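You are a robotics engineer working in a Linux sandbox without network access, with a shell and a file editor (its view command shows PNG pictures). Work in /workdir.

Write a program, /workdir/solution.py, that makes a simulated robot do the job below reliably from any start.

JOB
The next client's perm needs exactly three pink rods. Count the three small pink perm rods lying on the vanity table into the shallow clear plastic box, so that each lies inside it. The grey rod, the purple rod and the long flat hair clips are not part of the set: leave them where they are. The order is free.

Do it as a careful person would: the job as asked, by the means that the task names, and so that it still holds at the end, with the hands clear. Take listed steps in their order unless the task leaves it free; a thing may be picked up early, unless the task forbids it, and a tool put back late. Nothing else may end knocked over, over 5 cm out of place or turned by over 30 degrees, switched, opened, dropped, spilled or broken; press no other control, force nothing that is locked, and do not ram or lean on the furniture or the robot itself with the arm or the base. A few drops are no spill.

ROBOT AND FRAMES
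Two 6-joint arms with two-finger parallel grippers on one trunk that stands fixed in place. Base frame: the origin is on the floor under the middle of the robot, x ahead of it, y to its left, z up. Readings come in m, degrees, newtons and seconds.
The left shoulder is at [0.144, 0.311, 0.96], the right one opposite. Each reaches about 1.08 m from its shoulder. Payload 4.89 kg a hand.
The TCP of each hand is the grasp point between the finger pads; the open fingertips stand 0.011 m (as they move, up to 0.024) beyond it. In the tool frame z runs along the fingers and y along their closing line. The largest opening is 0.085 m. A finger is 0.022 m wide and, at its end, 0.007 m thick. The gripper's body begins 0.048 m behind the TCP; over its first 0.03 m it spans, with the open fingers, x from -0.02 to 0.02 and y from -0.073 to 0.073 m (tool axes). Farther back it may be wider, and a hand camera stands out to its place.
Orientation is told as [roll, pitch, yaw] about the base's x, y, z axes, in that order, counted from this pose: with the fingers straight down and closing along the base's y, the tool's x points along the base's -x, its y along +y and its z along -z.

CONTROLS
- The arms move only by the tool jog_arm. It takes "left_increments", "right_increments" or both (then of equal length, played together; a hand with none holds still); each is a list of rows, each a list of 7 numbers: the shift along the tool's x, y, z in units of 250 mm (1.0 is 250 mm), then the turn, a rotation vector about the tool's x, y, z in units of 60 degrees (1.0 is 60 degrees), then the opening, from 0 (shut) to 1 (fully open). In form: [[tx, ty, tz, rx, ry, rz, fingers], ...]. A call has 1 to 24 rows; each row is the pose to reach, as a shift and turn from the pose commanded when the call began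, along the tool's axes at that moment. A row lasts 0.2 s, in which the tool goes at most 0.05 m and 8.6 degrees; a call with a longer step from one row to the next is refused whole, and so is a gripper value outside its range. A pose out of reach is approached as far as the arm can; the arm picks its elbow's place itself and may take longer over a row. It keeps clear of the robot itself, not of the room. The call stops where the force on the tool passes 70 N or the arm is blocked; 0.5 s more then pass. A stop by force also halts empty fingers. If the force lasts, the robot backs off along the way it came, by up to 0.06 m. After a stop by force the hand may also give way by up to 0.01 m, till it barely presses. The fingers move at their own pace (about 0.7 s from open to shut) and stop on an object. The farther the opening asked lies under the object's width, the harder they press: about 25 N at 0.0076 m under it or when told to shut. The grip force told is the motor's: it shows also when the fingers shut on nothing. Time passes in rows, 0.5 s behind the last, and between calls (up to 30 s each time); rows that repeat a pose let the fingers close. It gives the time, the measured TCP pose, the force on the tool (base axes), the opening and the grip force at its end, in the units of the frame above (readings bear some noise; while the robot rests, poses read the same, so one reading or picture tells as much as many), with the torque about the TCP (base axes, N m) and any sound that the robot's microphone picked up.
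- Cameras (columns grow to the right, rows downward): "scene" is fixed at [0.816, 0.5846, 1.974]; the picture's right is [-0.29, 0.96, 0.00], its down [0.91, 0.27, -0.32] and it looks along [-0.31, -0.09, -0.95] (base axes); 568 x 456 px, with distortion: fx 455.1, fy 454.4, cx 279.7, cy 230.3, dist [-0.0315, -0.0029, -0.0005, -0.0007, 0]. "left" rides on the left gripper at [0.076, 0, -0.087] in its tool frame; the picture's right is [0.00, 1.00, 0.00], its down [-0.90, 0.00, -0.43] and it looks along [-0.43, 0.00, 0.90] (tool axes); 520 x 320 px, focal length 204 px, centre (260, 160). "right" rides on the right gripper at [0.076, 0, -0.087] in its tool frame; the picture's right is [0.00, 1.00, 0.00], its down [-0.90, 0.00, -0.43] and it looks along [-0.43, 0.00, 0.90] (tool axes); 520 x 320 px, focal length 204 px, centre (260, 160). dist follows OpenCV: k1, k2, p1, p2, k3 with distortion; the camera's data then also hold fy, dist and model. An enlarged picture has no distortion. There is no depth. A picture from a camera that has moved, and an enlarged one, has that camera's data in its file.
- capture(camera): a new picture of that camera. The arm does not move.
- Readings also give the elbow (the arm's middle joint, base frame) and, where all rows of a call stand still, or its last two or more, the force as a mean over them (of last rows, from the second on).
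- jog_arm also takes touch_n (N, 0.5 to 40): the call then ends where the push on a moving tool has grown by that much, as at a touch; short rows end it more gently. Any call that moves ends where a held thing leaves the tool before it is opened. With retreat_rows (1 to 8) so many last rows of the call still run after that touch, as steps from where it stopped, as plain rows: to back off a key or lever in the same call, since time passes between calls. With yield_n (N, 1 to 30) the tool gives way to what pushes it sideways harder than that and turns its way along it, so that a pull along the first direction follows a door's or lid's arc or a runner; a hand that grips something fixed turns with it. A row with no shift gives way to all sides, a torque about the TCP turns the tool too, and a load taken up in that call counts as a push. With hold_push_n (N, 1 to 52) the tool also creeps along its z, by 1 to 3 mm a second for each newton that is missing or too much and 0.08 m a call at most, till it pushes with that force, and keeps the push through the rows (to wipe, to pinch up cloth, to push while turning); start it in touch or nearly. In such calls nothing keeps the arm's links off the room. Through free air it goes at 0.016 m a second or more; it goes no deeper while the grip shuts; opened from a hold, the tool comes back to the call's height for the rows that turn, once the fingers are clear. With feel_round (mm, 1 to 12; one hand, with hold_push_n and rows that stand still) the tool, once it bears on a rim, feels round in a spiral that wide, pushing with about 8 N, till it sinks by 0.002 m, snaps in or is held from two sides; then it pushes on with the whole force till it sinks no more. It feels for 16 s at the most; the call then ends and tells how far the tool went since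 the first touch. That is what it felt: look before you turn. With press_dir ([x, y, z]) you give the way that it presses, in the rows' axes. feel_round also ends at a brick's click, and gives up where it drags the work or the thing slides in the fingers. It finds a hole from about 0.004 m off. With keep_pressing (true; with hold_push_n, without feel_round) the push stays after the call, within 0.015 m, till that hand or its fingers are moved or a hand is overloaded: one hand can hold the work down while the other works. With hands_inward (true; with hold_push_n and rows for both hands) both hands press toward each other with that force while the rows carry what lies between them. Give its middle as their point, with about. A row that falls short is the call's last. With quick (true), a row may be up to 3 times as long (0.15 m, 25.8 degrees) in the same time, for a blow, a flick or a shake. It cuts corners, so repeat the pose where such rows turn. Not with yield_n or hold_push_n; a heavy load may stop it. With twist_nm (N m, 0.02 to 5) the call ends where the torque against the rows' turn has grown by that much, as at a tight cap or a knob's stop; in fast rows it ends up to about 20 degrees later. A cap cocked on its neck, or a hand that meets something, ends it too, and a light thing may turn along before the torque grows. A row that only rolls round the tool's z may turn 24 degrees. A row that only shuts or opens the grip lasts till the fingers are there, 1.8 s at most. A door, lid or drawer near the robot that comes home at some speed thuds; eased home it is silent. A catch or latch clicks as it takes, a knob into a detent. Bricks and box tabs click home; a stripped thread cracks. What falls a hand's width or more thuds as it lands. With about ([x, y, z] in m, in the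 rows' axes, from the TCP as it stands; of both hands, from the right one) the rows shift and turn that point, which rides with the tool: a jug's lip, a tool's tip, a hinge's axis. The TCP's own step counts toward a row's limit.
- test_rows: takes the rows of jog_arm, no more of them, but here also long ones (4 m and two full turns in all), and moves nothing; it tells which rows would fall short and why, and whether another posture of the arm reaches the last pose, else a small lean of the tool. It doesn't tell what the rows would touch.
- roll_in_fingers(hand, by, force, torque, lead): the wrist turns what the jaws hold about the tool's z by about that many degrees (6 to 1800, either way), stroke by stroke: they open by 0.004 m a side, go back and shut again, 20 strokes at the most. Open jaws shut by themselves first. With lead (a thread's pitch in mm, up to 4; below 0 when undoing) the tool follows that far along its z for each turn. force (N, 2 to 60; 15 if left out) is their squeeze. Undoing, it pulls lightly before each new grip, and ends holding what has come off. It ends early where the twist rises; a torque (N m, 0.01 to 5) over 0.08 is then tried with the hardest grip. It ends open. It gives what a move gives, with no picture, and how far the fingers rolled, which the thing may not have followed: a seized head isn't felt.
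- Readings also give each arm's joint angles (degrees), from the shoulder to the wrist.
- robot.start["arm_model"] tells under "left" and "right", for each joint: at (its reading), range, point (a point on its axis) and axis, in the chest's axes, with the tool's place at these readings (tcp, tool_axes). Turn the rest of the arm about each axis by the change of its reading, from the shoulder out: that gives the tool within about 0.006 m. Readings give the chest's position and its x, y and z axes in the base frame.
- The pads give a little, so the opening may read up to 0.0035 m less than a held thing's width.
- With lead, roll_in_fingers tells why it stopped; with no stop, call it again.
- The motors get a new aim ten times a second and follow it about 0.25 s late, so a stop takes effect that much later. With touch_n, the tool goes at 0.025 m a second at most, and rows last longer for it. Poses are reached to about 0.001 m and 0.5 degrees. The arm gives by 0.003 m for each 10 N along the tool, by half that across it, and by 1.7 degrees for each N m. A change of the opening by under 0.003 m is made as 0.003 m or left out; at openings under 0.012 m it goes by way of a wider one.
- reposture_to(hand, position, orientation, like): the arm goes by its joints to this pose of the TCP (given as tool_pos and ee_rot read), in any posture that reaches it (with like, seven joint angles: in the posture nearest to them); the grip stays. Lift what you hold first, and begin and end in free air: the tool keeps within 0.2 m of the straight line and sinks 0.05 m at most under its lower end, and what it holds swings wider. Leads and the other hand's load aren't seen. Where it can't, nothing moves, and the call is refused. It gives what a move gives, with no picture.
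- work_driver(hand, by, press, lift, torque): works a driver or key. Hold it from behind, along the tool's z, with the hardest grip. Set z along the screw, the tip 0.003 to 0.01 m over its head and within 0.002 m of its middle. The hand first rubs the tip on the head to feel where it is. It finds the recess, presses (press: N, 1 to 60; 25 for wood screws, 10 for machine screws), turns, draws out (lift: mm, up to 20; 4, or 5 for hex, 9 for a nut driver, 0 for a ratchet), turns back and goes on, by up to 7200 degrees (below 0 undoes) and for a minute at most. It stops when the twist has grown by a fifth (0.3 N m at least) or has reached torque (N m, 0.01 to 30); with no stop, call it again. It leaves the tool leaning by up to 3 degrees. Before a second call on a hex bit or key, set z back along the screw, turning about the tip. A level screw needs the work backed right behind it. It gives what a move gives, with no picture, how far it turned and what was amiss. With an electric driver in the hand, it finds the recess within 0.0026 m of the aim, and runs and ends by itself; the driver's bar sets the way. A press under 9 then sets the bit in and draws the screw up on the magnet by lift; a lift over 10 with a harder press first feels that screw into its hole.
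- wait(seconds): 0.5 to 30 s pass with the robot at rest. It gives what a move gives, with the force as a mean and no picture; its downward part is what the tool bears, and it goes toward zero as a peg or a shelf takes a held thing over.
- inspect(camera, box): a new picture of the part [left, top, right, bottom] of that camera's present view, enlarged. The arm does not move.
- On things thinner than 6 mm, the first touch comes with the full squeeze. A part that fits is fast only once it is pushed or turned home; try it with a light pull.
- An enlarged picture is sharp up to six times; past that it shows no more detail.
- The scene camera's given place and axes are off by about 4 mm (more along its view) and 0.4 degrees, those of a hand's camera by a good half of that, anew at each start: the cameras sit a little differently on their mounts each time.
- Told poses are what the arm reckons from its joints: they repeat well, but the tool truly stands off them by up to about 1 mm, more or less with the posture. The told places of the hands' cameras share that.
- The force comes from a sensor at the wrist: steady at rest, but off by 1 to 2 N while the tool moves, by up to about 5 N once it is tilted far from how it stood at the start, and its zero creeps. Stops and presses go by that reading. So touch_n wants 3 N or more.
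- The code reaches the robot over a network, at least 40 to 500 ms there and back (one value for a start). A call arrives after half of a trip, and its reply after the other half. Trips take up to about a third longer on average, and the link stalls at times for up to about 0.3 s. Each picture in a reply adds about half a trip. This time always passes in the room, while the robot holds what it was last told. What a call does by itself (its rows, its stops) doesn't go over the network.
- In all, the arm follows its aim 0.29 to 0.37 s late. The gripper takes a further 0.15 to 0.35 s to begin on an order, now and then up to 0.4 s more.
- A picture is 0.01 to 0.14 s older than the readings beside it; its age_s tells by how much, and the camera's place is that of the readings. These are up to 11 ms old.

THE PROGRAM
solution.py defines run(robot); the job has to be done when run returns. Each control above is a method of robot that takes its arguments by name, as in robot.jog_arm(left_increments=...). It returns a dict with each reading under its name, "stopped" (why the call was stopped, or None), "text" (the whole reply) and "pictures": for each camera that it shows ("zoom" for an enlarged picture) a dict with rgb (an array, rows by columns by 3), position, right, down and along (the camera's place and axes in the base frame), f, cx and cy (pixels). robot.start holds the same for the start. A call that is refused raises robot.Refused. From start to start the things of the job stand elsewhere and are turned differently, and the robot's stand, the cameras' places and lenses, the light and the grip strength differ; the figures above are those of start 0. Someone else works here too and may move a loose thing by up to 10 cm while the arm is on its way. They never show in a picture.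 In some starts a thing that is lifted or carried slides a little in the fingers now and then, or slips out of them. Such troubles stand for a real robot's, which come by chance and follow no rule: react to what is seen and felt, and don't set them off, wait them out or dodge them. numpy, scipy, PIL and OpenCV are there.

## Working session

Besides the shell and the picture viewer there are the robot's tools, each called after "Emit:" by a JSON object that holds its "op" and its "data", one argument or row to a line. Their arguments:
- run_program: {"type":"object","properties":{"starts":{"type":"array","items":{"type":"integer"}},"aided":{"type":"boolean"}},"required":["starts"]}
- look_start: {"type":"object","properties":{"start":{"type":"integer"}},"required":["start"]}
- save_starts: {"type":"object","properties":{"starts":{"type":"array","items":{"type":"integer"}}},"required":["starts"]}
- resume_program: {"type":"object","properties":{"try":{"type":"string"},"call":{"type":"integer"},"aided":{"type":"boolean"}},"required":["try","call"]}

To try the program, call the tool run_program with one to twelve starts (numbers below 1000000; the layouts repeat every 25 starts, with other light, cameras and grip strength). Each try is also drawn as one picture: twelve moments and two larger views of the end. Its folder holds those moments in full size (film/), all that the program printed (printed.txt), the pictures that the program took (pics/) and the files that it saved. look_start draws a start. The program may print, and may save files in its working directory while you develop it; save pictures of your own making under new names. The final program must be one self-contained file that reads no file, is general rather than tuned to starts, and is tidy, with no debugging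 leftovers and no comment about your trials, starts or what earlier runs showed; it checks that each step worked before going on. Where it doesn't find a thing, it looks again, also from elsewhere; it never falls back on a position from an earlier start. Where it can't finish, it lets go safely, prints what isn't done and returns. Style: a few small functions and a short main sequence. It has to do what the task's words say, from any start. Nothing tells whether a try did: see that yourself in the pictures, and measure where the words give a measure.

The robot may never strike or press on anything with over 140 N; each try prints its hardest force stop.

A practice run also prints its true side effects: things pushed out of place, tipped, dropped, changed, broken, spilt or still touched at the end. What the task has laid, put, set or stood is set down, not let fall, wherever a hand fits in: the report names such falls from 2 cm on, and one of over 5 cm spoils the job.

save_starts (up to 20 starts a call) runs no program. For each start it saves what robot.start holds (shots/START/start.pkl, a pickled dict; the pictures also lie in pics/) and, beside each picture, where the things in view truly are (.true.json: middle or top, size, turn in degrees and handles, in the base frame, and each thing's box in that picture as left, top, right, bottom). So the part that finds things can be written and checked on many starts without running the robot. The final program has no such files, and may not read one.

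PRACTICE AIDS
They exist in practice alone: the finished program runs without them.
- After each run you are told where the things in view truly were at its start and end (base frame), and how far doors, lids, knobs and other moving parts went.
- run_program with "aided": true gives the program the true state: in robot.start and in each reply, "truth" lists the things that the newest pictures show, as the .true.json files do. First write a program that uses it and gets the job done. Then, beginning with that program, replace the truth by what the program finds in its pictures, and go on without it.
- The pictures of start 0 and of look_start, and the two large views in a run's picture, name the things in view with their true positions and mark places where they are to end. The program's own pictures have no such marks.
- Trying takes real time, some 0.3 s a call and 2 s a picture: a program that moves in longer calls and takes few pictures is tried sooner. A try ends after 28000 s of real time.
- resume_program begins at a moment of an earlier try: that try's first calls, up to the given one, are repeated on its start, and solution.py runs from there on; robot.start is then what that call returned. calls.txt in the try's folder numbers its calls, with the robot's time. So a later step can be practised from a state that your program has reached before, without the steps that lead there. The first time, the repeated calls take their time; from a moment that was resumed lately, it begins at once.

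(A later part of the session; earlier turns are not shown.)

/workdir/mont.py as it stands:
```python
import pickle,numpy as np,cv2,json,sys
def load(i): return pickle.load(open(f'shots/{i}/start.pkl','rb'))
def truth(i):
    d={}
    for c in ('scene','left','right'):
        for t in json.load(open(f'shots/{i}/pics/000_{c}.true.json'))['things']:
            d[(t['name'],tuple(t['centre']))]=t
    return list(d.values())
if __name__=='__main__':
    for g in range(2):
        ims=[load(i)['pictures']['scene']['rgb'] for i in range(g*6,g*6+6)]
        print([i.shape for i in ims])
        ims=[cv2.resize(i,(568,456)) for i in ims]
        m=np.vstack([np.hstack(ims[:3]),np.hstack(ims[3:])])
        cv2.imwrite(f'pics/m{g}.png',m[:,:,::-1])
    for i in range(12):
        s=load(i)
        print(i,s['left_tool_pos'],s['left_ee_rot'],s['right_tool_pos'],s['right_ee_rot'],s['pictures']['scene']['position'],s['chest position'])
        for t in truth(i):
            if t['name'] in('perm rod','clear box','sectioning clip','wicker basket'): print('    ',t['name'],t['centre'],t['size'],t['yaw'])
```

```bash
cd /workdir; cat > lay.py <<'E'
from mont import *
def frame(i):
    T=truth(i)
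    c=sorted([t for t in T if t['name']=='sectioning clip'],key=lambda t:t['yaw'])
    yaw=c[0]['yaw']+115; a=np.radians(yaw)
    R=np.array([[np.cos(a),np.sin(a)],[-np.sin(a),np.cos(a)]])
    return yaw,lambda p:R@(np.array(p[:2])-c[0]['centre'][:2])+[0.7,0.04]
if __name__=='__main__':
  names={}
  for i in range(25):
    s=load(i); T=truth(i)
    yaw,g=frame(i); f=lambda p:tuple(map(float,np.round(g(p),3)))
    print(i,'yaw',yaw,'robot',f([0,0]),'L',s['left_tool_pos'],'R',s['right_tool_pos'])
    print('     box',[(*f(t['centre']),(t['yaw']-yaw+90)%180-90) for t in T if t['name']=='clear box'],'rods',[(*f(t['centre']),(t['yaw']-yaw+90)%180-90) for t in T if t['name']=='perm rod'])
    for t in T:
        if t['name'] not in('perm rod','clear box'):
            names.setdefault((t['name'],tuple(map(float,np.round(f(t['centre']),2)))),t)
  for k,t in sorted(names.items()): print(k,t['centre'][2],t.get('size'),t.get('foot_top_z'))
E
python3 lay.py
```

```text
0 yaw 0.0 robot (0.0, 0.0) L [0.5018, 0.5903, 1.1133] R [0.4734, 0.0233, 1.1702]
     box [(0.578, 0.415, 11.0)] rods [(0.603, 0.605, 82.0), (0.686, 0.275, -7.0), (0.59, 0.206, 40.0), (0.534, 0.772, 67.0), (0.55, 1.028, 85.0)]
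1 yaw 0.0 robot (0.0, -0.05) L [0.4845, 0.5556, 1.1444] R [0.4739, 0.0179, 1.137]
     box [(0.58, 0.517, 0.0)] rods [(0.577, 0.653, 56.0), (0.628, 0.357, 6.0), (0.586, 0.289, -14.0), (0.586, 0.844, 45.0), (0.586, 1.03, -64.0)]
2 yaw -45.0 robot (-0.05, -0.1) L [0.5749, 0.2097, 1.1045] R [0.5038, -0.3323, 1.1249]
     box [(0.577, 0.484, 51.0)] rods [(0.601, 0.705, 11.0), (0.592, 0.121, 34.0), (0.549, 0.287, -63.0), (0.695, 0.892, 50.0), (0.604, 1.046, 36.0)]
3 yaw -45.0 robot (-0.05, -0.1) L [0.3974, 0.5793, 1.1636] R [0.587, -0.3649, 1.1033]
     box [(0.583, 0.437, -8.0)] rods [(0.554, 0.654, 56.0), (0.692, 0.316, -83.0), (0.554, 0.22, -25.0), (0.63, 0.889, 70.0), (0.556, 0.907, 83.0)]
4 yaw -45.0 robot (-0.1, -0.1) L [0.5365, 0.1635, 1.1732] R [0.6142, -0.4049, 1.0999]
     box [(0.581, 0.432, -25.0)] rods [(0.551, 0.659, -67.0), (0.617, 0.273, 12.0), (0.552, 0.106, 88.0), (0.696, 0.872, -41.0), (0.566, 0.831, 45.0)]
5 yaw -45.0 robot (-0.05, -0.1) L [0.4011, 0.5944, 1.16] R [0.5705, -0.2812, 1.0732]
     box [(0.578, 0.522, -50.0)] rods [(0.554, 0.84, -51.0), (0.563, 0.126, -66.0), (0.657, 0.366, -12.0), (0.631, 0.751, 41.0), (0.593, 0.946, -55.0)]
6 yaw -45.0 robot (-0.05, -0.051) L [0.5373, 0.1593, 1.1268] R [0.4864, -0.3452, 1.1061]
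     box [(0.576, 0.557, -4.0)] rods [(0.545, 0.701, 42.0), (0.697, 0.273, 69.0), (0.603, 0.191, -88.0), (0.695, 0.929, 56.0), (0.626, 0.93, -81.0)]
7 yaw -45.0 robot (-0.1, -0.101) L [0.4193, 0.5527, 1.071] R [0.469, -0.3776, 1.1027]
     box [(0.584, 0.433, -30.0)] rods [(0.581, 0.633, 68.0), (0.679, 0.314, 76.0), (0.636, 0.215, 38.0), (0.675, 0.891, -32.0), (0.6, 0.968, 21.0)]
8 yaw 0.0 robot (0.0, -0.05) L [0.1633, 0.8038, 1.0819] R [0.5575, 0.0575, 1.0689]
     box [(0.58, 0.517, 0.0)] rods [(0.517, 0.64, -89.0), (0.552, 0.384, -72.0), (0.612, 0.287, -64.0), (0.62, 0.626, -14.0), (0.544, 1.062, -44.0)]
9 yaw 0.0 robot (0.0, -0.05) L [0.1484, 0.7915, 1.1438] R [0.4694, 0.0665, 1.1364]
     box [(0.584, 0.452, 16.0)] rods [(0.553, 0.795, -31.0), (0.572, 0.143, 72.0), (0.637, 0.254, -18.0), (0.699, 0.88, -79.0), (0.628, 0.739, -89.0)]
10 yaw -45.0 robot (-0.05, -0.1) L [0.511, 0.2306, 1.0941] R [0.6523, -0.2619, 1.1034]
     box [(0.574, 0.572, 8.0)] rods [(0.545, 0.787, 34.0), (0.698, 0.401, -4.0), (0.556, 0.372, -31.0), (0.607, 0.908, -57.0), (0.66, 1.106, 17.0)]
11 yaw -45.0 robot (-0.05, -0.05) L [0.4089, 0.5688, 1.1226] R [0.4911, -0.2709, 1.1534]
     box [(0.566, 0.466, -80.0)] rods [(0.597, 0.81, -35.0), (0.548, 0.229, -27.0), (0.696, 0.259, -69.0), (0.575, 0.642, 0.0), (0.601, 1.017, -83.0)]
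12 yaw 0.0 robot (0.0, 0.0) L [0.1553, 0.7974, 1.0832] R [0.4737, 0.0152, 1.1506]
     box [(0.587, 0.452, 39.0)] rods [(0.593, 0.723, 11.0), (0.577, 0.115, -28.0), (0.53, 0.227, -85.0), (0.707, 0.917, 85.0), (0.637, 1.03, -73.0)]
13 yaw -45.0 robot (-0.05, -0.05) L [0.5368, 0.1591, 1.1264] R [0.5421, -0.367, 1.1424]
     box [(0.561, 0.501, 75.0)] rods [(0.612, 0.761, 87.0), (0.689, 0.33, -13.0), (0.543, 0.265, 51.0), (0.708, 0.927, 64.0), (0.672, 1.053, 67.0)]
14 yaw -45.0 robot (-0.05, -0.051) L [0.5255, 0.1948, 1.1289] R [0.5615, -0.2984, 1.127]
     box [(0.581, 0.553, -55.0)] rods [(0.605, 0.814, 7.0), (0.648, 0.356, -38.0), (0.68, 0.191, 43.0), (0.552, 0.922, -15.0), (0.686, 0.985, -61.0)]
15 yaw -45.0 robot (-0.05, -0.05) L [0.4127, 0.5647, 1.0664] R [0.4692, -0.307, 1.0813]
     box [(0.583, 0.528, -59.0)] rods [(0.526, 0.778, -76.0), (0.681, 0.28, 7.0), (0.696, 0.203, 42.0), (0.635, 0.985, 66.0), (0.636, 1.088, 76.0)]
16 yaw -45.0 robot (-0.1, -0.101) L [0.5501, 0.1085, 1.1331] R [0.5254, -0.3137, 1.1604]
     box [(0.585, 0.459, -25.0)] rods [(0.588, 0.652, 85.0), (0.607, 0.198, 48.0), (0.595, 0.283, -26.0), (0.575, 0.81, -63.0), (0.549, 1.103, -43.0)]
17 yaw 0.0 robot (0.0, 0.0) L [0.3177, 0.462, 1.1619] R [0.4716, 0.0498, 1.1153]
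     box [(0.547, 0.535, 30.0)] rods [(0.525, 0.705, 85.0), (0.58, 0.29, -30.0), (0.696, 0.218, 38.0), (0.573, 0.953, 9.0), (0.626, 0.848, 29.0)]
18 yaw -45.0 robot (-0.05, -0.05) L [0.5473, 0.1226, 1.0826] R [0.5898, -0.2594, 1.1299]
     box [(0.588, 0.485, -9.0)] rods [(0.59, 0.698, 2.0), (0.569, 0.377, 41.0), (0.618, 0.302, -22.0), (0.592, 0.915, 26.0), (0.568, 0.797, -49.0)]
19 yaw -45.0 robot (-0.1, -0.101) L [0.5474, 0.1223, 1.1436] R [0.5241, -0.4328, 1.137]
     box [(0.584, 0.466, -43.0)] rods [(0.607, 0.621, -11.0), (0.571, 0.29, -13.0), (0.556, 0.048, -59.0), (0.629, 0.746, -83.0), (0.539, 0.996, -51.0)]
20 yaw 45.0 robot (0.113, 0.471) L [0.4105, 0.5256, 1.0924] R [0.3823, 0.069, 1.1139]
     box [(0.868, 0.355, 45.0)] rods [(1.062, 0.502, -30.0), (0.698, 0.167, -46.0), (0.8, 0.144, 73.0), (1.015, 0.466, -80.0), (1.133, 0.611, -87.0)]
21 yaw -45.0 robot (-0.1, -0.101) L [0.4214, 0.5458, 1.1108] R [0.5251, -0.3519, 1.1323]
     box [(0.588, 0.429, 8.0)] rods [(0.548, 0.72, 52.0), (0.592, 0.169, -84.0), (0.555, 0.062, -31.0), (0.586, 0.602, -61.0), (0.601, 0.794, 85.0)]
22 yaw -45.0 robot (-0.05, -0.05) L [0.5424, 0.1412, 1.0984] R [0.6074, -0.3576, 1.1579]
     box [(0.557, 0.461, 85.0)] rods [(0.554, 0.631, -16.0), (0.578, 0.107, -7.0), (0.619, 0.197, -23.0), (0.622, 0.744, -22.0), (0.699, 0.903, 48.0)]
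23 yaw -45.0 robot (-0.05, -0.051) L [0.4686, 0.0679, 1.1277] R [0.4307, -0.3574, 1.1173]
     box [(0.586, 0.428, 10.0)] rods [(0.62, 0.599, -15.0), (0.561, 0.11, 17.0), (0.612, 0.271, -5.0), (0.525, 0.861, 87.0), (0.623, 0.684, -4.0)]
24 yaw 0.0 robot (-0.1, -0.05) L [0.4514, 0.6651, 1.0902] R [0.4705, 0.0576, 1.1172]
     box [(0.588, 0.478, -46.0)] rods [(0.584, 0.644, 20.0), (0.626, 0.256, 4.0), (0.586, 0.16, -51.0), (0.585, 0.959, 55.0), (0.653, 1.055, -58.0)]
('cold cream jar', (0.82, -0.23)) 1.163 [0.068, 0.068, 0.067] [1.13, 1.197]
('cold cream jar lid', (0.82, -0.23)) 1.194 [0.072, 0.07, 0.013] [1.187, 1.2]
('comb', (0.85, 0.14)) 0.914 [0.18, 0.026, 0.004] [0.824, 1.004]
('cotton wool pack', (0.76, 0.64)) 0.876 None None
('face wash tube', (0.8, -0.17)) 1.2 [0.048, 0.036, 0.14] [1.13, 1.27]
('lattice brush pot', (0.83, 0.12)) 0.878 [0.094, 0.092, 0.115] [0.82, 0.935]
('lattice brush pot', (0.84, 0.12)) 0.878 [0.094, 0.092, 0.115] [0.82, 0.935]
('lattice brush pot', (0.84, 0.13)) 0.878 [0.094, 0.092, 0.115] [0.82, 0.935]
('lattice table bin', (0.82, 0.02)) 0.915 [0.116, 0.113, 0.19] [0.82, 1.01]
('make-up brush', (0.82, 0.12)) 0.909 [0.17, 0.01, 0.011] [0.824, 0.994]
('paper tissue', (0.78, 0.28)) 0.884 None None
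('pleated face mask', (0.57, -0.12)) 1.143 [0.07, 0.014, 0.294] [0.995, 1.29]
('pleated face mask', (0.69, -0.1)) 1.143 [0.07, 0.014, 0.294] [0.995, 1.29]
('powder compact lid', (0.8, -0.14)) 0.85 None None
('reclining chair backrest', (-0.3, 0.68)) 0.688 None None
('right glass cabinet door', (0.72, -0.25)) 1.282 None None
('right glass cabinet door', (0.72, -0.24)) 1.282 None None
('sectioning clip', (0.67, 0.11)) 0.821 [0.1, 0.013, 0.003] [0.82, 0.823]
('sectioning clip', (0.7, 0.04)) 0.821 [0.1, 0.013, 0.003] [0.82, 0.823]
('sectioning clip lever', (0.67, 0.11)) 0.832 None None
('sectioning clip lever', (0.7, 0.04)) 0.832 None None
('threading cotton spool', (0.74, 0.74)) 0.855 [0.032, 0.03, 0.058] [0.826, 0.884]
('threading cotton spool', (0.78, 0.78)) 0.855 [0.032, 0.03, 0.058] [0.826, 0.884]
('tissue box', (0.8, 0.3)) 0.854 [0.22, 0.11, 0.068] [0.82, 0.888]
('wicker basket', (0.76, 0.68)) 0.862 [0.29, 0.17, 0.085] [0.82, 0.905]
```

```bash
cd /workdir; cat > solution.py <<'E'
import numpy as np, pickle, cv2
from scipy.spatial.transform import Rotation as Rot
DOWN=np.diag([-1.,1,-1])
def proj(p,X):
    d=np.array(X)-p['position']
    return np.array([p['f']*d@p['right']/(d@p['along'])+p['cx'],p['f']*d@p['down']/(d@p['along'])+p['cy']])
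def move(robot,st,hand,p,R,g,**k):
    p0=np.array(st[hand+'_tool_pos']);R0=Rot.from_euler('xyz',st[hand+'_ee_rot'],degrees=True).as_matrix()@DOWN
    d=R0.T@(p-p0); w=Rot.from_matrix(R0.T@R).as_rotvec(degrees=True)
    n=int(max(1,np.ceil(np.linalg.norm(d)/.04),np.ceil(np.linalg.norm(w)/8)))
    rows=[[*(d*i/n/.25),*(w*i/n/60),g] for i in range(1,n+1)]
    r=robot.jog_arm(**{hand+'_increments':rows},**k)
    print(r['text'],list(r['pictures']),[k for k in r])
    return r
def run(robot):
    s=robot.start
    T=s['truth']; print(type(T), T if not isinstance(T,dict) else T.keys())
    T=T if isinstance(T,list) else T['things']
    box=[t for t in T if t['name']=='clear box'][0]
    rods=[t for t in T if t['name']=='perm rod']
    clip=[t for t in T if t['name']=='sectioning clip']
    sc=s['pictures']['scene']
    for t,w in((box,70),(rods[0],40),(clip[0],40)):
        u,v=proj(sc,t['centre'])
        r=robot.inspect(camera='scene',box=[int(u-w),int(v-w),int(u+w),int(v+w)])
        print(r['text'],{a:(b if a!='rgb' else b.shape) for a,b in r['pictures']['zoom'].items()})
    r=move(robot,s,'left',np.array([box['centre'][0],box['centre'][1],1.02]),DOWN,1)
    r=robot.inspect(camera='left',box=[130,40,390,220])
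    print(r['text'],{a:(b if a!='rgb' else b.shape) for a,b in r['pictures']['zoom'].items()})
    r=robot.capture(camera='left'); print(r.keys())
    r=move(robot,robot.wait(seconds=.5),'left',np.array([*rods[0]['centre'][:2],0.93]),DOWN,.4)
    z=robot.inspect(camera='left',box=[180,70,340,190])
    r=move(robot,r,'left',np.array([.45,.45,1.1]),DOWN,.4)
    u,v=proj(sc,[.45,.45,1.17]);w=50
    z=robot.inspect(camera='scene',box=[int(u-w),int(v-w),int(u+w),int(v+w)])
E
```

```text
(no output)
```

Emit:
{"op": "run_program", "data": {
  "starts": [0],
  "aided": true
}}

```text
start 0: the program ran to its end; ended at 10 s after 11 calls; force stops 0; side effects: none; picture: runs/003_start0/film.png
truly, at the start (base frame, m): perm rod middle [0.603, 0.605, 0.828], turned -98.0 degrees; clear box middle [0.578, 0.415, 0.837], turned -169.0 degrees; perm rod middle [0.686, 0.275, 0.828], turned -7.0 degrees; perm rod middle [0.59, 0.206, 0.828], turned -140.0 degrees; perm rod middle [0.534, 0.772, 0.828], turned -113.0 degrees; perm rod middle [0.55, 1.028, 0.828], turned -95.0 degrees; pleated face mask middle [0.691, -0.099, 1.143], turned -83.0 degrees; cotton wool pack middle [0.765, 0.64, 0.876]; threading cotton spool middle [0.735, 0.74, 0.855], turned -90.0 degrees; right glass cabinet door middle [0.722, -0.246, 1.282], turned to 7.0 degrees (shut 0.0, open 100.0); wicker basket middle [0.765, 0.68, 0.862], turned -90.0 degrees; sectioning clip lever middle [0.67, 0.11, 0.832], turned to -0.0 degrees (shut 0.0, open 30.0); sectioning clip lever middle [0.7, 0.04, 0.832], turned to -0.0 degrees (shut 0.0, open 30.0); sectioning clip middle [0.67, 0.11, 0.821], turned -70.0 degrees; sectioning clip middle [0.7, 0.04, 0.821], turned -115.0 degrees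; threading cotton spool middle [0.785, 0.78, 0.855], turned -90.0 degrees
truly, at the end (base frame, m): perm rod middle [0.603, 0.605, 0.828], turned -98.0 degrees; clear box middle [0.578, 0.415, 0.837], turned -169.0 degrees; perm rod middle [0.686, 0.275, 0.828], turned -7.0 degrees; perm rod middle [0.59, 0.206, 0.828], turned -140.0 degrees; perm rod middle [0.534, 0.772, 0.828], turned -113.0 degrees; perm rod middle [0.55, 1.028, 0.828], turned -95.0 degrees; pleated face mask middle [0.691, -0.099, 1.143], turned -83.0 degrees; right glass cabinet door middle [0.722, -0.246, 1.282], turned to 7.0 degrees (shut 0.0, open 100.0); sectioning clip lever middle [0.67, 0.11, 0.832], turned to -0.0 degrees (shut 0.0, open 30.0); sectioning clip lever middle [0.7, 0.04, 0.832], turned to -0.0 degrees (shut 0.0, open 30.0); sectioning clip middle [0.67, 0.11, 0.821], turned -70.0 degrees; sectioning clip middle [0.7, 0.04, 0.821], turned -115.0 degrees; cotton wool pack middle [0.765, 0.64, 0.876]; paper tissue middle [0.782, 0.281, 0.884], its own corners [[0.793, 0.38, 0.889], [0.811, 0.276, 0.889], [0.771, 0.179, 0.885], [0.735, 0.292, 0.823]], 76% lying open; lattice table bin middle [0.825, 0.015, 0.915], turned -90.0 degrees; make-up brush middle [0.823, 0.118, 0.909], turned -64.0 degrees
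truly, parts that move: right glass cabinet door turns from 0 (shut) to 100 (open) degrees: 7 at the start, 7 to 7 on the way, 7 at the end; sectioning clip lever turns from 0 (shut) to 30 (open) degrees: -0 at the start, -0 to -0 on the way, -0 at the end; sectioning clip lever turns from 0 (shut) to 30 (open) degrees: -0 at the start, -0 to -0 on the way, -0 at the end; sectioning clip lever turns from 0 (shut) to 30 (open) degrees: -0 at the start, -0 to -0 on the way, -0 at the end
 0.4287]), 'along': array([ 0.4287,  0.0018, -0.9035]), 'f': 362.8, 'cx': 260.0, 'cy': 213.3, 'age_s': 0.03, 'rgb': (320, 520, 3)}
dict_keys(['stopped', 'text', 'taken', 'truth', 'pictures'])
time_s: 7.3
left_tool_pos: [0.6036, 0.6033, 0.9304]
left_ee_rot: [0.0, -0.1, -0.1]
left_force: [-0.1, 0.0, -0.1]
left_ft_torque: [0.0, 0.0, -0.02]
left_opening: 0.0336
left_grasp_force: 0.1
left_joint angles: [-32.2, 16.1, 0.0, 103.9, 120.1, 90.0, -32.2]
left_elbow: [0.164, 0.477, 1.368]
right_tool_pos: [0.4734, 0.0234, 1.1702]
right_ee_rot: [0.0, 0.1, 0.1]
right_force: [0.4, -0.1, 0.0]
right_ft_torque: [0.01, 0.08, -0.01]
right_opening: 0.0852
right_grasp_force: 0.0
right_joint angles: [34.2, 13.8, 0.0, 70.3, 84.1, 90.0, 34.1]
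right_elbow: [0.14, -0.3572, 1.3731]
left joints allow a turn about the tool's z of: [140.0, -200.0]
chest position: [0.0001, -0.0, 0.9599]
chest axes: [[1.0, 0.0, 0.0], [0.0, 1.0, 0.0], [0.0, 0.0, 1.0]] [] ['stopped', 'text', 'time_s', 'left_tool_pos', 'left_ee_rot', 'left_force', 'left_ft_torque', 'left_opening', 'left_grasp_force', 'left_joint angles', 'left_elbow', 'right_tool_pos', 'right_ee_rot', 'right_force', 'right_ft_torque', 'right_opening', 'right_grasp_force', 'right_joint angles', 'right_elbow', "left joints allow a turn about the tool's z of", 'chest position', 'chest axes', 'truth', 'pictures']
time_s: 10.3
left_tool_pos: [0.4509, 0.4503, 1.0997]
left_ee_rot: [0.0, -0.1, -0.1]
left_force: [-0.4, 0.1, 0.2]
left_ft_torque: [-0.01, -0.02, 0.02]
left_opening: 0.0336
left_grasp_force: 0.0
left_joint angles: [-24.5, -16.8, 0.0, 110.5, 93.7, 89.9, -24.5]
left_elbow: [-0.0489, 0.363, 1.367]
right_tool_pos: [0.4734, 0.0233, 1.1702]
right_ee_rot: [0.0, 0.1, 0.1]
right_force: [0.7, -0.3, 0.7]
right_ft_torque: [0.04, 0.11, 0.02]
right_opening: 0.0852
right_grasp_force: 0.1
right_joint angles: [34.2, 13.8, 0.0, 70.3, 84.1, 90.0, 34.1]
right_elbow: [0.14, -0.3572, 1.3731]
left joints allow a turn about the tool's z of: [150.0, -200.0]
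chest position: [0.0001, -0.0, 0.9599]
chest axes: [[1.0, 0.0, 0.0], [0.0, 1.0, 0.0], [0.0, 0.0, 1.0]] [] ['stopped', 'text', 'time_s', 'left_tool_pos', 'left_ee_rot', 'left_force', 'left_ft_torque', 'left_opening', 'left_grasp_force', 'left_joint angles', 'left_elbow', 'right_tool_pos', 'right_ee_rot', 'right_force', 'right_ft_torque', 'right_opening', 'right_grasp_force', 'right_joint angles', 'right_elbow', "left joints allow a turn about the tool's z of", 'chest position', 'chest axes', 'truth', 'pictures']
```

```bash
cd /workdir; ls -R runs/003_start0 | head -60; cat runs/003_start0/calls.txt; head -c 5000 runs/003_start0/printed.txt | tail -c 2500; cat runs/003_start0/pics/*zoom*.json
```

```text
runs/003_start0:
calls.txt
film
film.png
pics
printed.txt
solution.py

runs/003_start0/film:
00_0s.png
01_0s.png
02_0s.png
03_7s.png
04_7s.png
05_7s.png
06_7s.png
07_7s.png
08_7s.png
09_10s.png
10_10s.png
11_10s.png

runs/003_start0/pics:
000_left.json
000_left.png
000_right.json
000_right.png
000_scene.json
000_scene.png
001_zoom.json
001_zoom.png
002_zoom.json
002_zoom.png
003_zoom.json
003_zoom.png
005_zoom.json
005_zoom.png
006_left.json
006_left.png
010_zoom.json
010_zoom.png
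012_zoom.json
012_zoom.png
1 0.1 s inspect
2 0.2 s inspect
3 0.4 s inspect
4 3.2 s jog_arm
5 3.2 s inspect
6 3.4 s capture
7 4.5 s wait
8 7.3 s jog_arm
9 7.4 s inspect
10 10.3 s jog_arm
11 10.4 s inspect
03, 0.058], 'yaw': -90.0, 'tilt': 0, 'foot_top_z': [0.826, 0.884]}]
3.22 times; it has an f, cx and cy of its own {'position': array([0.816 , 0.5846, 1.974 ]), 'right': array([-0.2856,  0.9584,  0.    ]), 'down': array([ 0.9076,  0.2705, -0.3211]), 'along': array([-0.3077, -0.0917, -0.947 ]), 'f': 1466.2, 'cx': 405.8, 'cy': 97.9, 'age_s': 0.055, 'rgb': (453, 568, 3)}
5.63 times; it has an f, cx and cy of its own {'position': array([0.816 , 0.5846, 1.974 ]), 'right': array([-0.2856,  0.9584,  0.    ]), 'down': array([ 0.9076,  0.2705, -0.3211]), 'along': array([-0.3077, -0.0917, -0.947 ]), 'f': 2560.9, 'cx': 107.2, 'cy': -173.1, 'age_s': 0.062, 'rgb': (453, 568, 3)}
5.62 times; it has an f, cx and cy of its own {'position': array([0.816 , 0.5846, 1.974 ]), 'right': array([-0.2856,  0.9584,  0.    ]), 'down': array([ 0.9076,  0.2705, -0.3211]), 'along': array([-0.3077, -0.0917, -0.947 ]), 'f': 2555.5, 'cx': 1185.0, 'cy': -10.0, 'age_s': 0.08, 'rgb': (453, 568, 3)}
time_s: 3.2
left_tool_pos: [0.5774, 0.4157, 1.0198]
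left_ee_rot: [0.0, 0.0, 0.0]
left_force: [-0.1, 0.0, -0.2]
left_ft_torque: [-0.01, 0.0, -0.01]
left_opening: 0.0852
left_grasp_force: 0.1
left_joint angles: [-14.5, 3.7, 0.0, 104.5, 108.2, 90.0, -14.5]
left_elbow: [0.088, 0.4201, 1.384]
right_tool_pos: [0.4734, 0.0234, 1.1702]
right_ee_rot: [0.0, 0.1, 0.1]
right_force: [0.4, 0.1, -0.2]
right_ft_torque: [-0.02, 0.06, -0.04]
right_opening: 0.0852
right_grasp_force: 0.1
right_joint angles: [34.2, 13.8, 0.0, 70.3, 84.1, 90.0, 34.1]
right_elbow: [0.14, -0.3572, 1.3731]
left joints allow a turn about the tool's z of: [160.0, -190.0]
chest position: [0.0001, -0.0, 0.9599]
chest axes: [[1.0, 0.0, 0.0], [0.0, 1.0, 0.0], [0.0, 0.0, 1.0]] [] ['stopped', 'text', 'time_s', 'left_tool_pos', 'left_ee_rot', 'left_force', 'left_ft_torque', 'left_opening', 'left_grasp_force', 'left_joint angles', 'left_elbow', 'right_tool_pos', 'right_ee_rot', 'right_force', 'right_ft_torque', 'right_opening', 'right_grasp_force', 'right_joint angles', 'right_elbow', "left joints allow a turn about the tool's z of", 'chest position', 'chest axes', 'truth', 'pictures']
1.78 times; it has an f, cx and cy of its own {'position': array([0.5013, 0.416 , 1.1059]), 'right': array([-2.2e-03,  1.0e+00,  9.0e-04]), 'down': array([0.9035, 0.0016, 0.4287]), 'along': array([ 0.4287,  0.0018, -0.9035]), 'f': 362.8, 'cx': 260.0, 'cy': 213.3, 'age_s': 0.03, 'rgb': (320, 520, 3)}
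dict_keys(['stopped', 'text', 'taken', 'truth', 'pictures'])
time_s: {"position": [0.816, 0.5846, 1.974], "right": [-0.2856, 0.9584, 0.0], "down": [0.9076, 0.2705, -0.3211], "along": [-0.3077, -0.0917, -0.947], "f": 1466.2, "cx": 405.8, "cy": 97.9, "age_s": 0.055}{"position": [0.816, 0.5846, 1.974], "right": [-0.2856, 0.9584, 0.0], "down": [0.9076, 0.2705, -0.3211], "along": [-0.3077, -0.0917, -0.947], "f": 2560.9, "cx": 107.2, "cy": -173.1, "age_s": 0.062}{"position": [0.816, 0.5846, 1.974], "right": [-0.2856, 0.9584, 0.0], "down": [0.9076, 0.2705, -0.3211], "along": [-0.3077, -0.0917, -0.947], "f": 2555.5, "cx": 1185.0, "cy": -10.0, "age_s": 0.08}{"position": [0.5013, 0.416, 1.1059], "right": [-0.0022, 1.0, 0.0009], "down": [0.9035, 0.0016, 0.4287], "along": [0.4287, 0.0018, -0.9035], "f": 362.8, "cx": 260.0, "cy": 213.3, "age_s": 0.03}{"position": [0.5273, 0.6035, 1.0163], "right": [-0.0004, 1.0, 0.0012], "down": [0.9026, -0.0001, 0.4304], "along": [0.4305, 0.0013, -0.9026], "f": 544.2, "cx": 260.0, "cy": 240.0, "age_s": 0.035}{"position": [0.816, 0.5846, 1.974], "right": [-0.2856, 0.9584, 0.0], "down": [0.9076, 0.2705, -0.3211], "along": [-0.3077, -0.0917, -0.947], "f": 2055.1, "cx": 341.3, "cy": 486.0, "age_s": 0.033}
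```

```bash
cd /workdir; cat > tile.py <<'E'
import sys,cv2,numpy as np
def tile(ims,n,out):
    h=max(i.shape[0] for i in ims);w=max(i.shape[1] for i in ims)
    ims=[cv2.copyMakeBorder(i,0,h-i.shape[0],0,w-i.shape[1],0) for i in ims]
    while len(ims)%n: ims.append(ims[0]*0)
    cv2.imwrite(out,np.vstack([np.hstack(ims[i:i+n]) for i in range(0,len(ims),n)]))
if __name__=='__main__': tile([cv2.imread(f) for f in sys.argv[3:]],int(sys.argv[2]),sys.argv[1])
E
cd runs/003_start0/pics; python3 /workdir/tile.py /workdir/pics/t.png 3 001_zoom.png 002_zoom.png 003_zoom.png 005_zoom.png 006_left.png 010_zoom.png 012_zoom.png
```

```text
(no output)
```

View /workdir/pics/t.png

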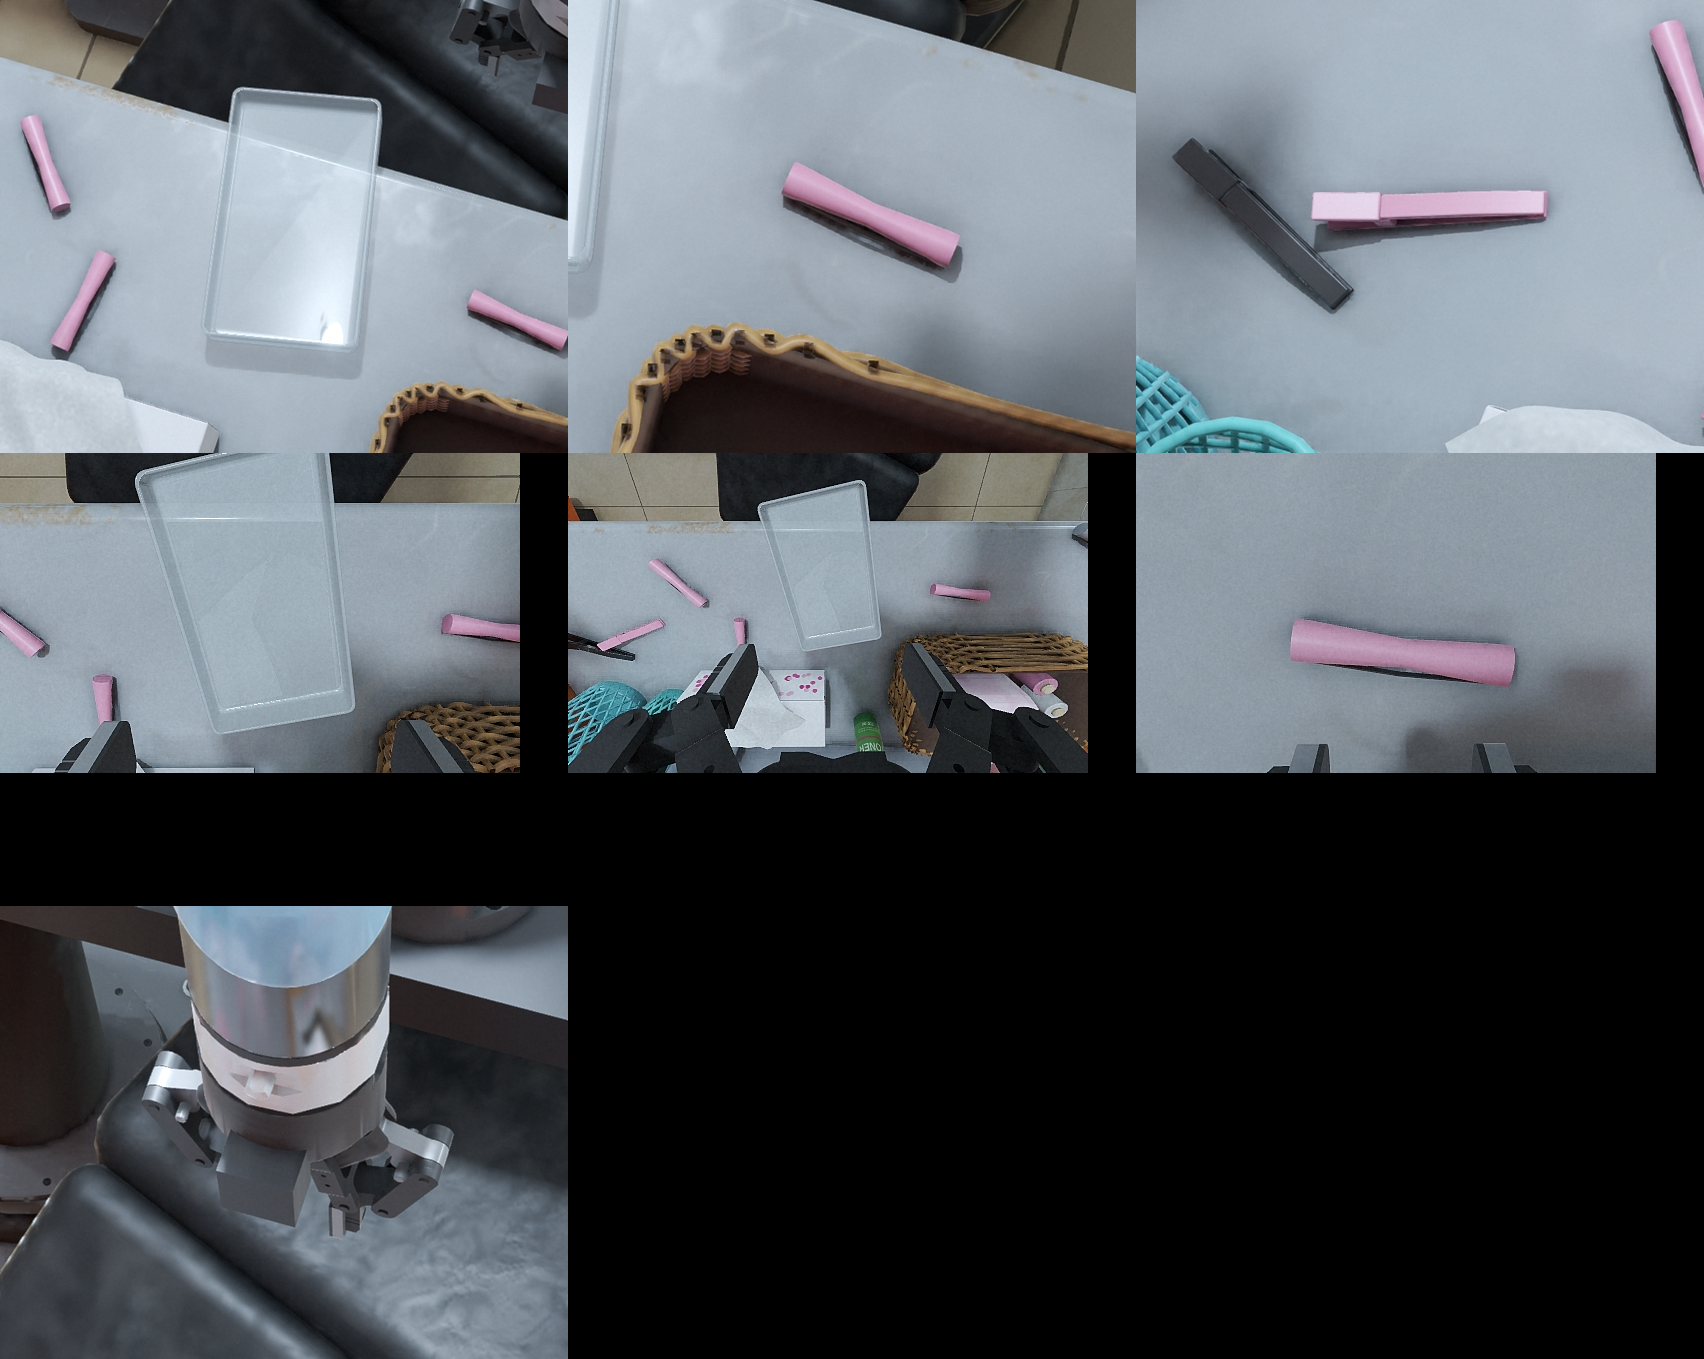

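```bash
cd /workdir; cat > g.py <<'E'
import numpy as np,cv2,json
from mont import *
from scipy.spatial.transform import Rotation as Rot
def proj(p,X):
    d=np.array(X)-p['position']
    return np.array([p['f']*d@p['right']/(d@p['along'])+p['cx'],p['f']*d@p['down']/(d@p['along'])+p['cy']])
p=json.load(open('runs/003_start0/pics/012_zoom.json'));im=cv2.imread('runs/003_start0/pics/012_zoom.png')
T=np.array([.4509,.4503,1.0997]);D=np.diag([-1,1,-1])
for n,q in dict(tcp=(0,0,0),cam=(.076,0,-.087),b=(0,0,-.048),b2=(0,0,-.142),y=(0,.073,-.078),ym=(0,-.073,-.078),xm=(-.05,0,-.1)).items():
    u=proj(p,T+D@q).astype(int);cv2.circle(im,tuple(u),3,(0,255,0),-1);cv2.putText(im,n,tuple(u),0,.5,(0,255,255))
ims=[im]
for i,h in((9,'right'),(5,'right'),(7,'right'),(11,'left'),(3,'right')):
    s=load(i);p=s['pictures']['scene'];T=np.array(s[h+'_tool_pos'])
    c=proj(p,T+[0,0,.08]).astype(int)
    im=cv2.copyMakeBorder(p['rgb'][:,:,::-1],60,60,60,60,0)[c[1]+5:c[1]+115,c[0]+5:c[0]+115]
    im=cv2.resize(im,None,fx=4,fy=4,interpolation=cv2.INTER_CUBIC)
    for n,q in dict(tcp=(0,0,0),cam=(.076,0,-.087),b2=(0,0,-.142),xm=(-.05,0,-.1)).items():
        u=((proj(p,T+D@q)-c+55)*4).astype(int);cv2.circle(im,tuple(u),3,(0,255,0),-1);cv2.putText(im,n,tuple(u),0,.5,(0,255,255))
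    ims.append(im)
from tile import tile
tile(ims,3,'pics/t.png')
E
python3 g.py
```

```text
(no output)
```

View /workdir/pics/t.png

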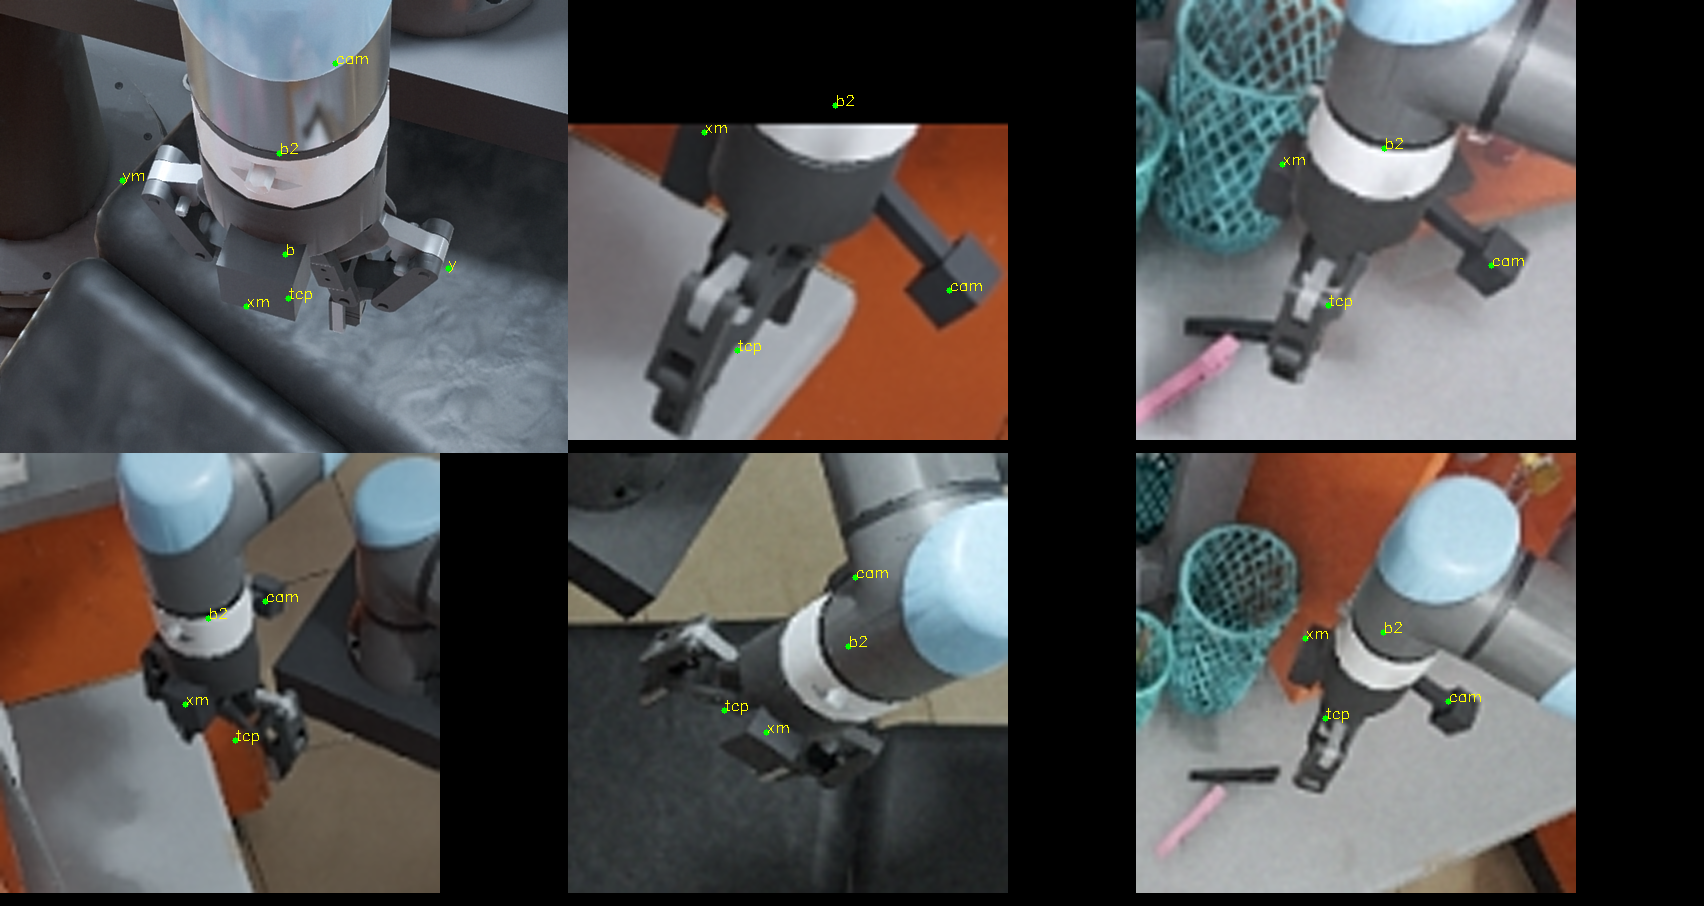

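```bash
cd /workdir; cat > edge.py <<'E'
import numpy as np,cv2
from mont import *
from lay import frame
from tile import tile
TABLE_Z=.82
def project(pic,pts):
    d=pts-pic['position']; z=np.maximum(d@pic['along'],1e-3)
    x,y=d@pic['right']/z,d@pic['down']/z
    k1,k2,p1,p2,k3=pic.get('dist',np.zeros(5)); r=np.minimum(x*x+y*y,2.); s=1+r*(k1+r*(k2+r*k3))
    x,y=x*s+2*p1*x*y+p2*(r+2*x*x),y*s+p1*(r+2*y*y)+2*p2*x*y
    return np.stack([pic['f']*x+pic['cx'],pic.get('fy',pic['f'])*y+pic['cy']],-1)
def sample(pic,pts):
    uv=project(pic,pts).astype(np.float32)-.5
    return cv2.remap(pic['rgb'].astype(np.float32),uv[...,0],uv[...,1],cv2.INTER_LINEAR,borderValue=(np.nan,)*3)
if __name__=='__main__':
    ims=[]
    for i in range(25):
        p=load(i)['pictures']['scene']
        X,Y=np.meshgrid(np.arange(.2,1.4,.005),np.arange(-.7,1.2,.005),indexing='ij')
        im=sample(p,np.dstack([X,Y,X*0+TABLE_Z]))
        ims.append(np.nan_to_num(im).astype(np.uint8)[:,:,::-1].copy())
    tile(ims,5,'pics/t.png')
E
python3 edge.py; python3 -c "
from mont import *
for i in range(25):
    p=load(i)['pictures']; print(i,p['scene']['rgb'].shape,p['scene']['f'],p['scene']['dist'],p['scene']['model'],p['left']['f'],p['left'].get('dist'))"
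```

```text
0 (456, 568, 3) 455.1 [-0.0315 -0.0029 -0.0005 -0.0007  0.    ] radial 204.1 None
1 (456, 568, 3) 370.0 [-0.0315 -0.0029 -0.0005 -0.0007  0.    ] radial 204.1 None
2 (456, 568, 3) 477.0 [-0.0315 -0.0029 -0.0005 -0.0007  0.    ] radial 204.1 None
3 (456, 568, 3) 279.0 [-0.0315 -0.0029 -0.0005 -0.0007  0.    ] radial 204.1 None
4 (456, 568, 3) 401.1 [-0.0315 -0.0029 -0.0005 -0.0007  0.    ] radial 204.1 None
5 (456, 568, 3) 509.2 [-0.0315 -0.0029 -0.0005 -0.0007  0.    ] radial 204.1 None
6 (456, 568, 3) 459.1 [-0.0315 -0.0029 -0.0005 -0.0007  0.    ] radial 204.1 None
7 (456, 568, 3) 317.3 [-0.0315 -0.0029 -0.0005 -0.0007  0.    ] radial 204.1 None
8 (456, 568, 3) 466.1 [-0.0315 -0.0029 -0.0005 -0.0007  0.    ] radial 204.1 None
9 (456, 568, 3) 561.7 [-0.0315 -0.0029 -0.0005 -0.0007  0.    ] radial 204.1 None
10 (456, 568, 3) 490.7 [-0.0315 -0.0029 -0.0005 -0.0007  0.    ] radial 204.1 None
11 (456, 568, 3) 353.0 [-0.0315 -0.0029 -0.0005 -0.0007  0.    ] radial 204.1 None
12 (456, 568, 3) 459.0 [-0.0315 -0.0029 -0.0005 -0.0007  0.    ] radial 204.1 None
13 (456, 568, 3) 381.8 [-0.0315 -0.0029 -0.0005 -0.0007  0.    ] radial 204.1 None
14 (456, 568, 3) 480.6 [-0.0315 -0.0029 -0.0005 -0.0007  0.    ] radial 204.1 None
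15 (456, 568, 3) 589.3 [-0.0315 -0.0029 -0.0005 -0.0007  0.    ] radial 204.1 None
16 (456, 568, 3) 466.9 [-0.0315 -0.0029 -0.0005 -0.0007  0.    ] radial 204.1 None
17 (456, 568, 3) 516.6 [-0.0315 -0.0029 -0.0005 -0.0007  0.    ] radial 204.1 None
18 (456, 568, 3) 498.6 [-0.0315 -0.0029 -0.0005 -0.0007  0.    ] radial 204.1 None
19 (456, 568, 3) 346.6 [-0.0315 -0.0029 -0.0005 -0.0007  0.    ] radial 204.1 None
20 (456, 568, 3) 487.4 [-0.0315 -0.0029 -0.0005 -0.0007  0.    ] radial 204.1 None
21 (456, 568, 3) 417.8 [-0.0315 -0.0029 -0.0005 -0.0007  0.    ] radial 204.1 None
22 (456, 568, 3) 394.4 [-0.0315 -0.0029 -0.0005 -0.0007  0.    ] radial 204.1 None
23 (456, 568, 3) 360.2 [-0.0315 -0.0029 -0.0005 -0.0007  0.    ] radial 204.1 None
24 (456, 568, 3) 469.8 [-0.0315 -0.0029 -0.0005 -0.0007  0.    ] radial 204.1 None
```

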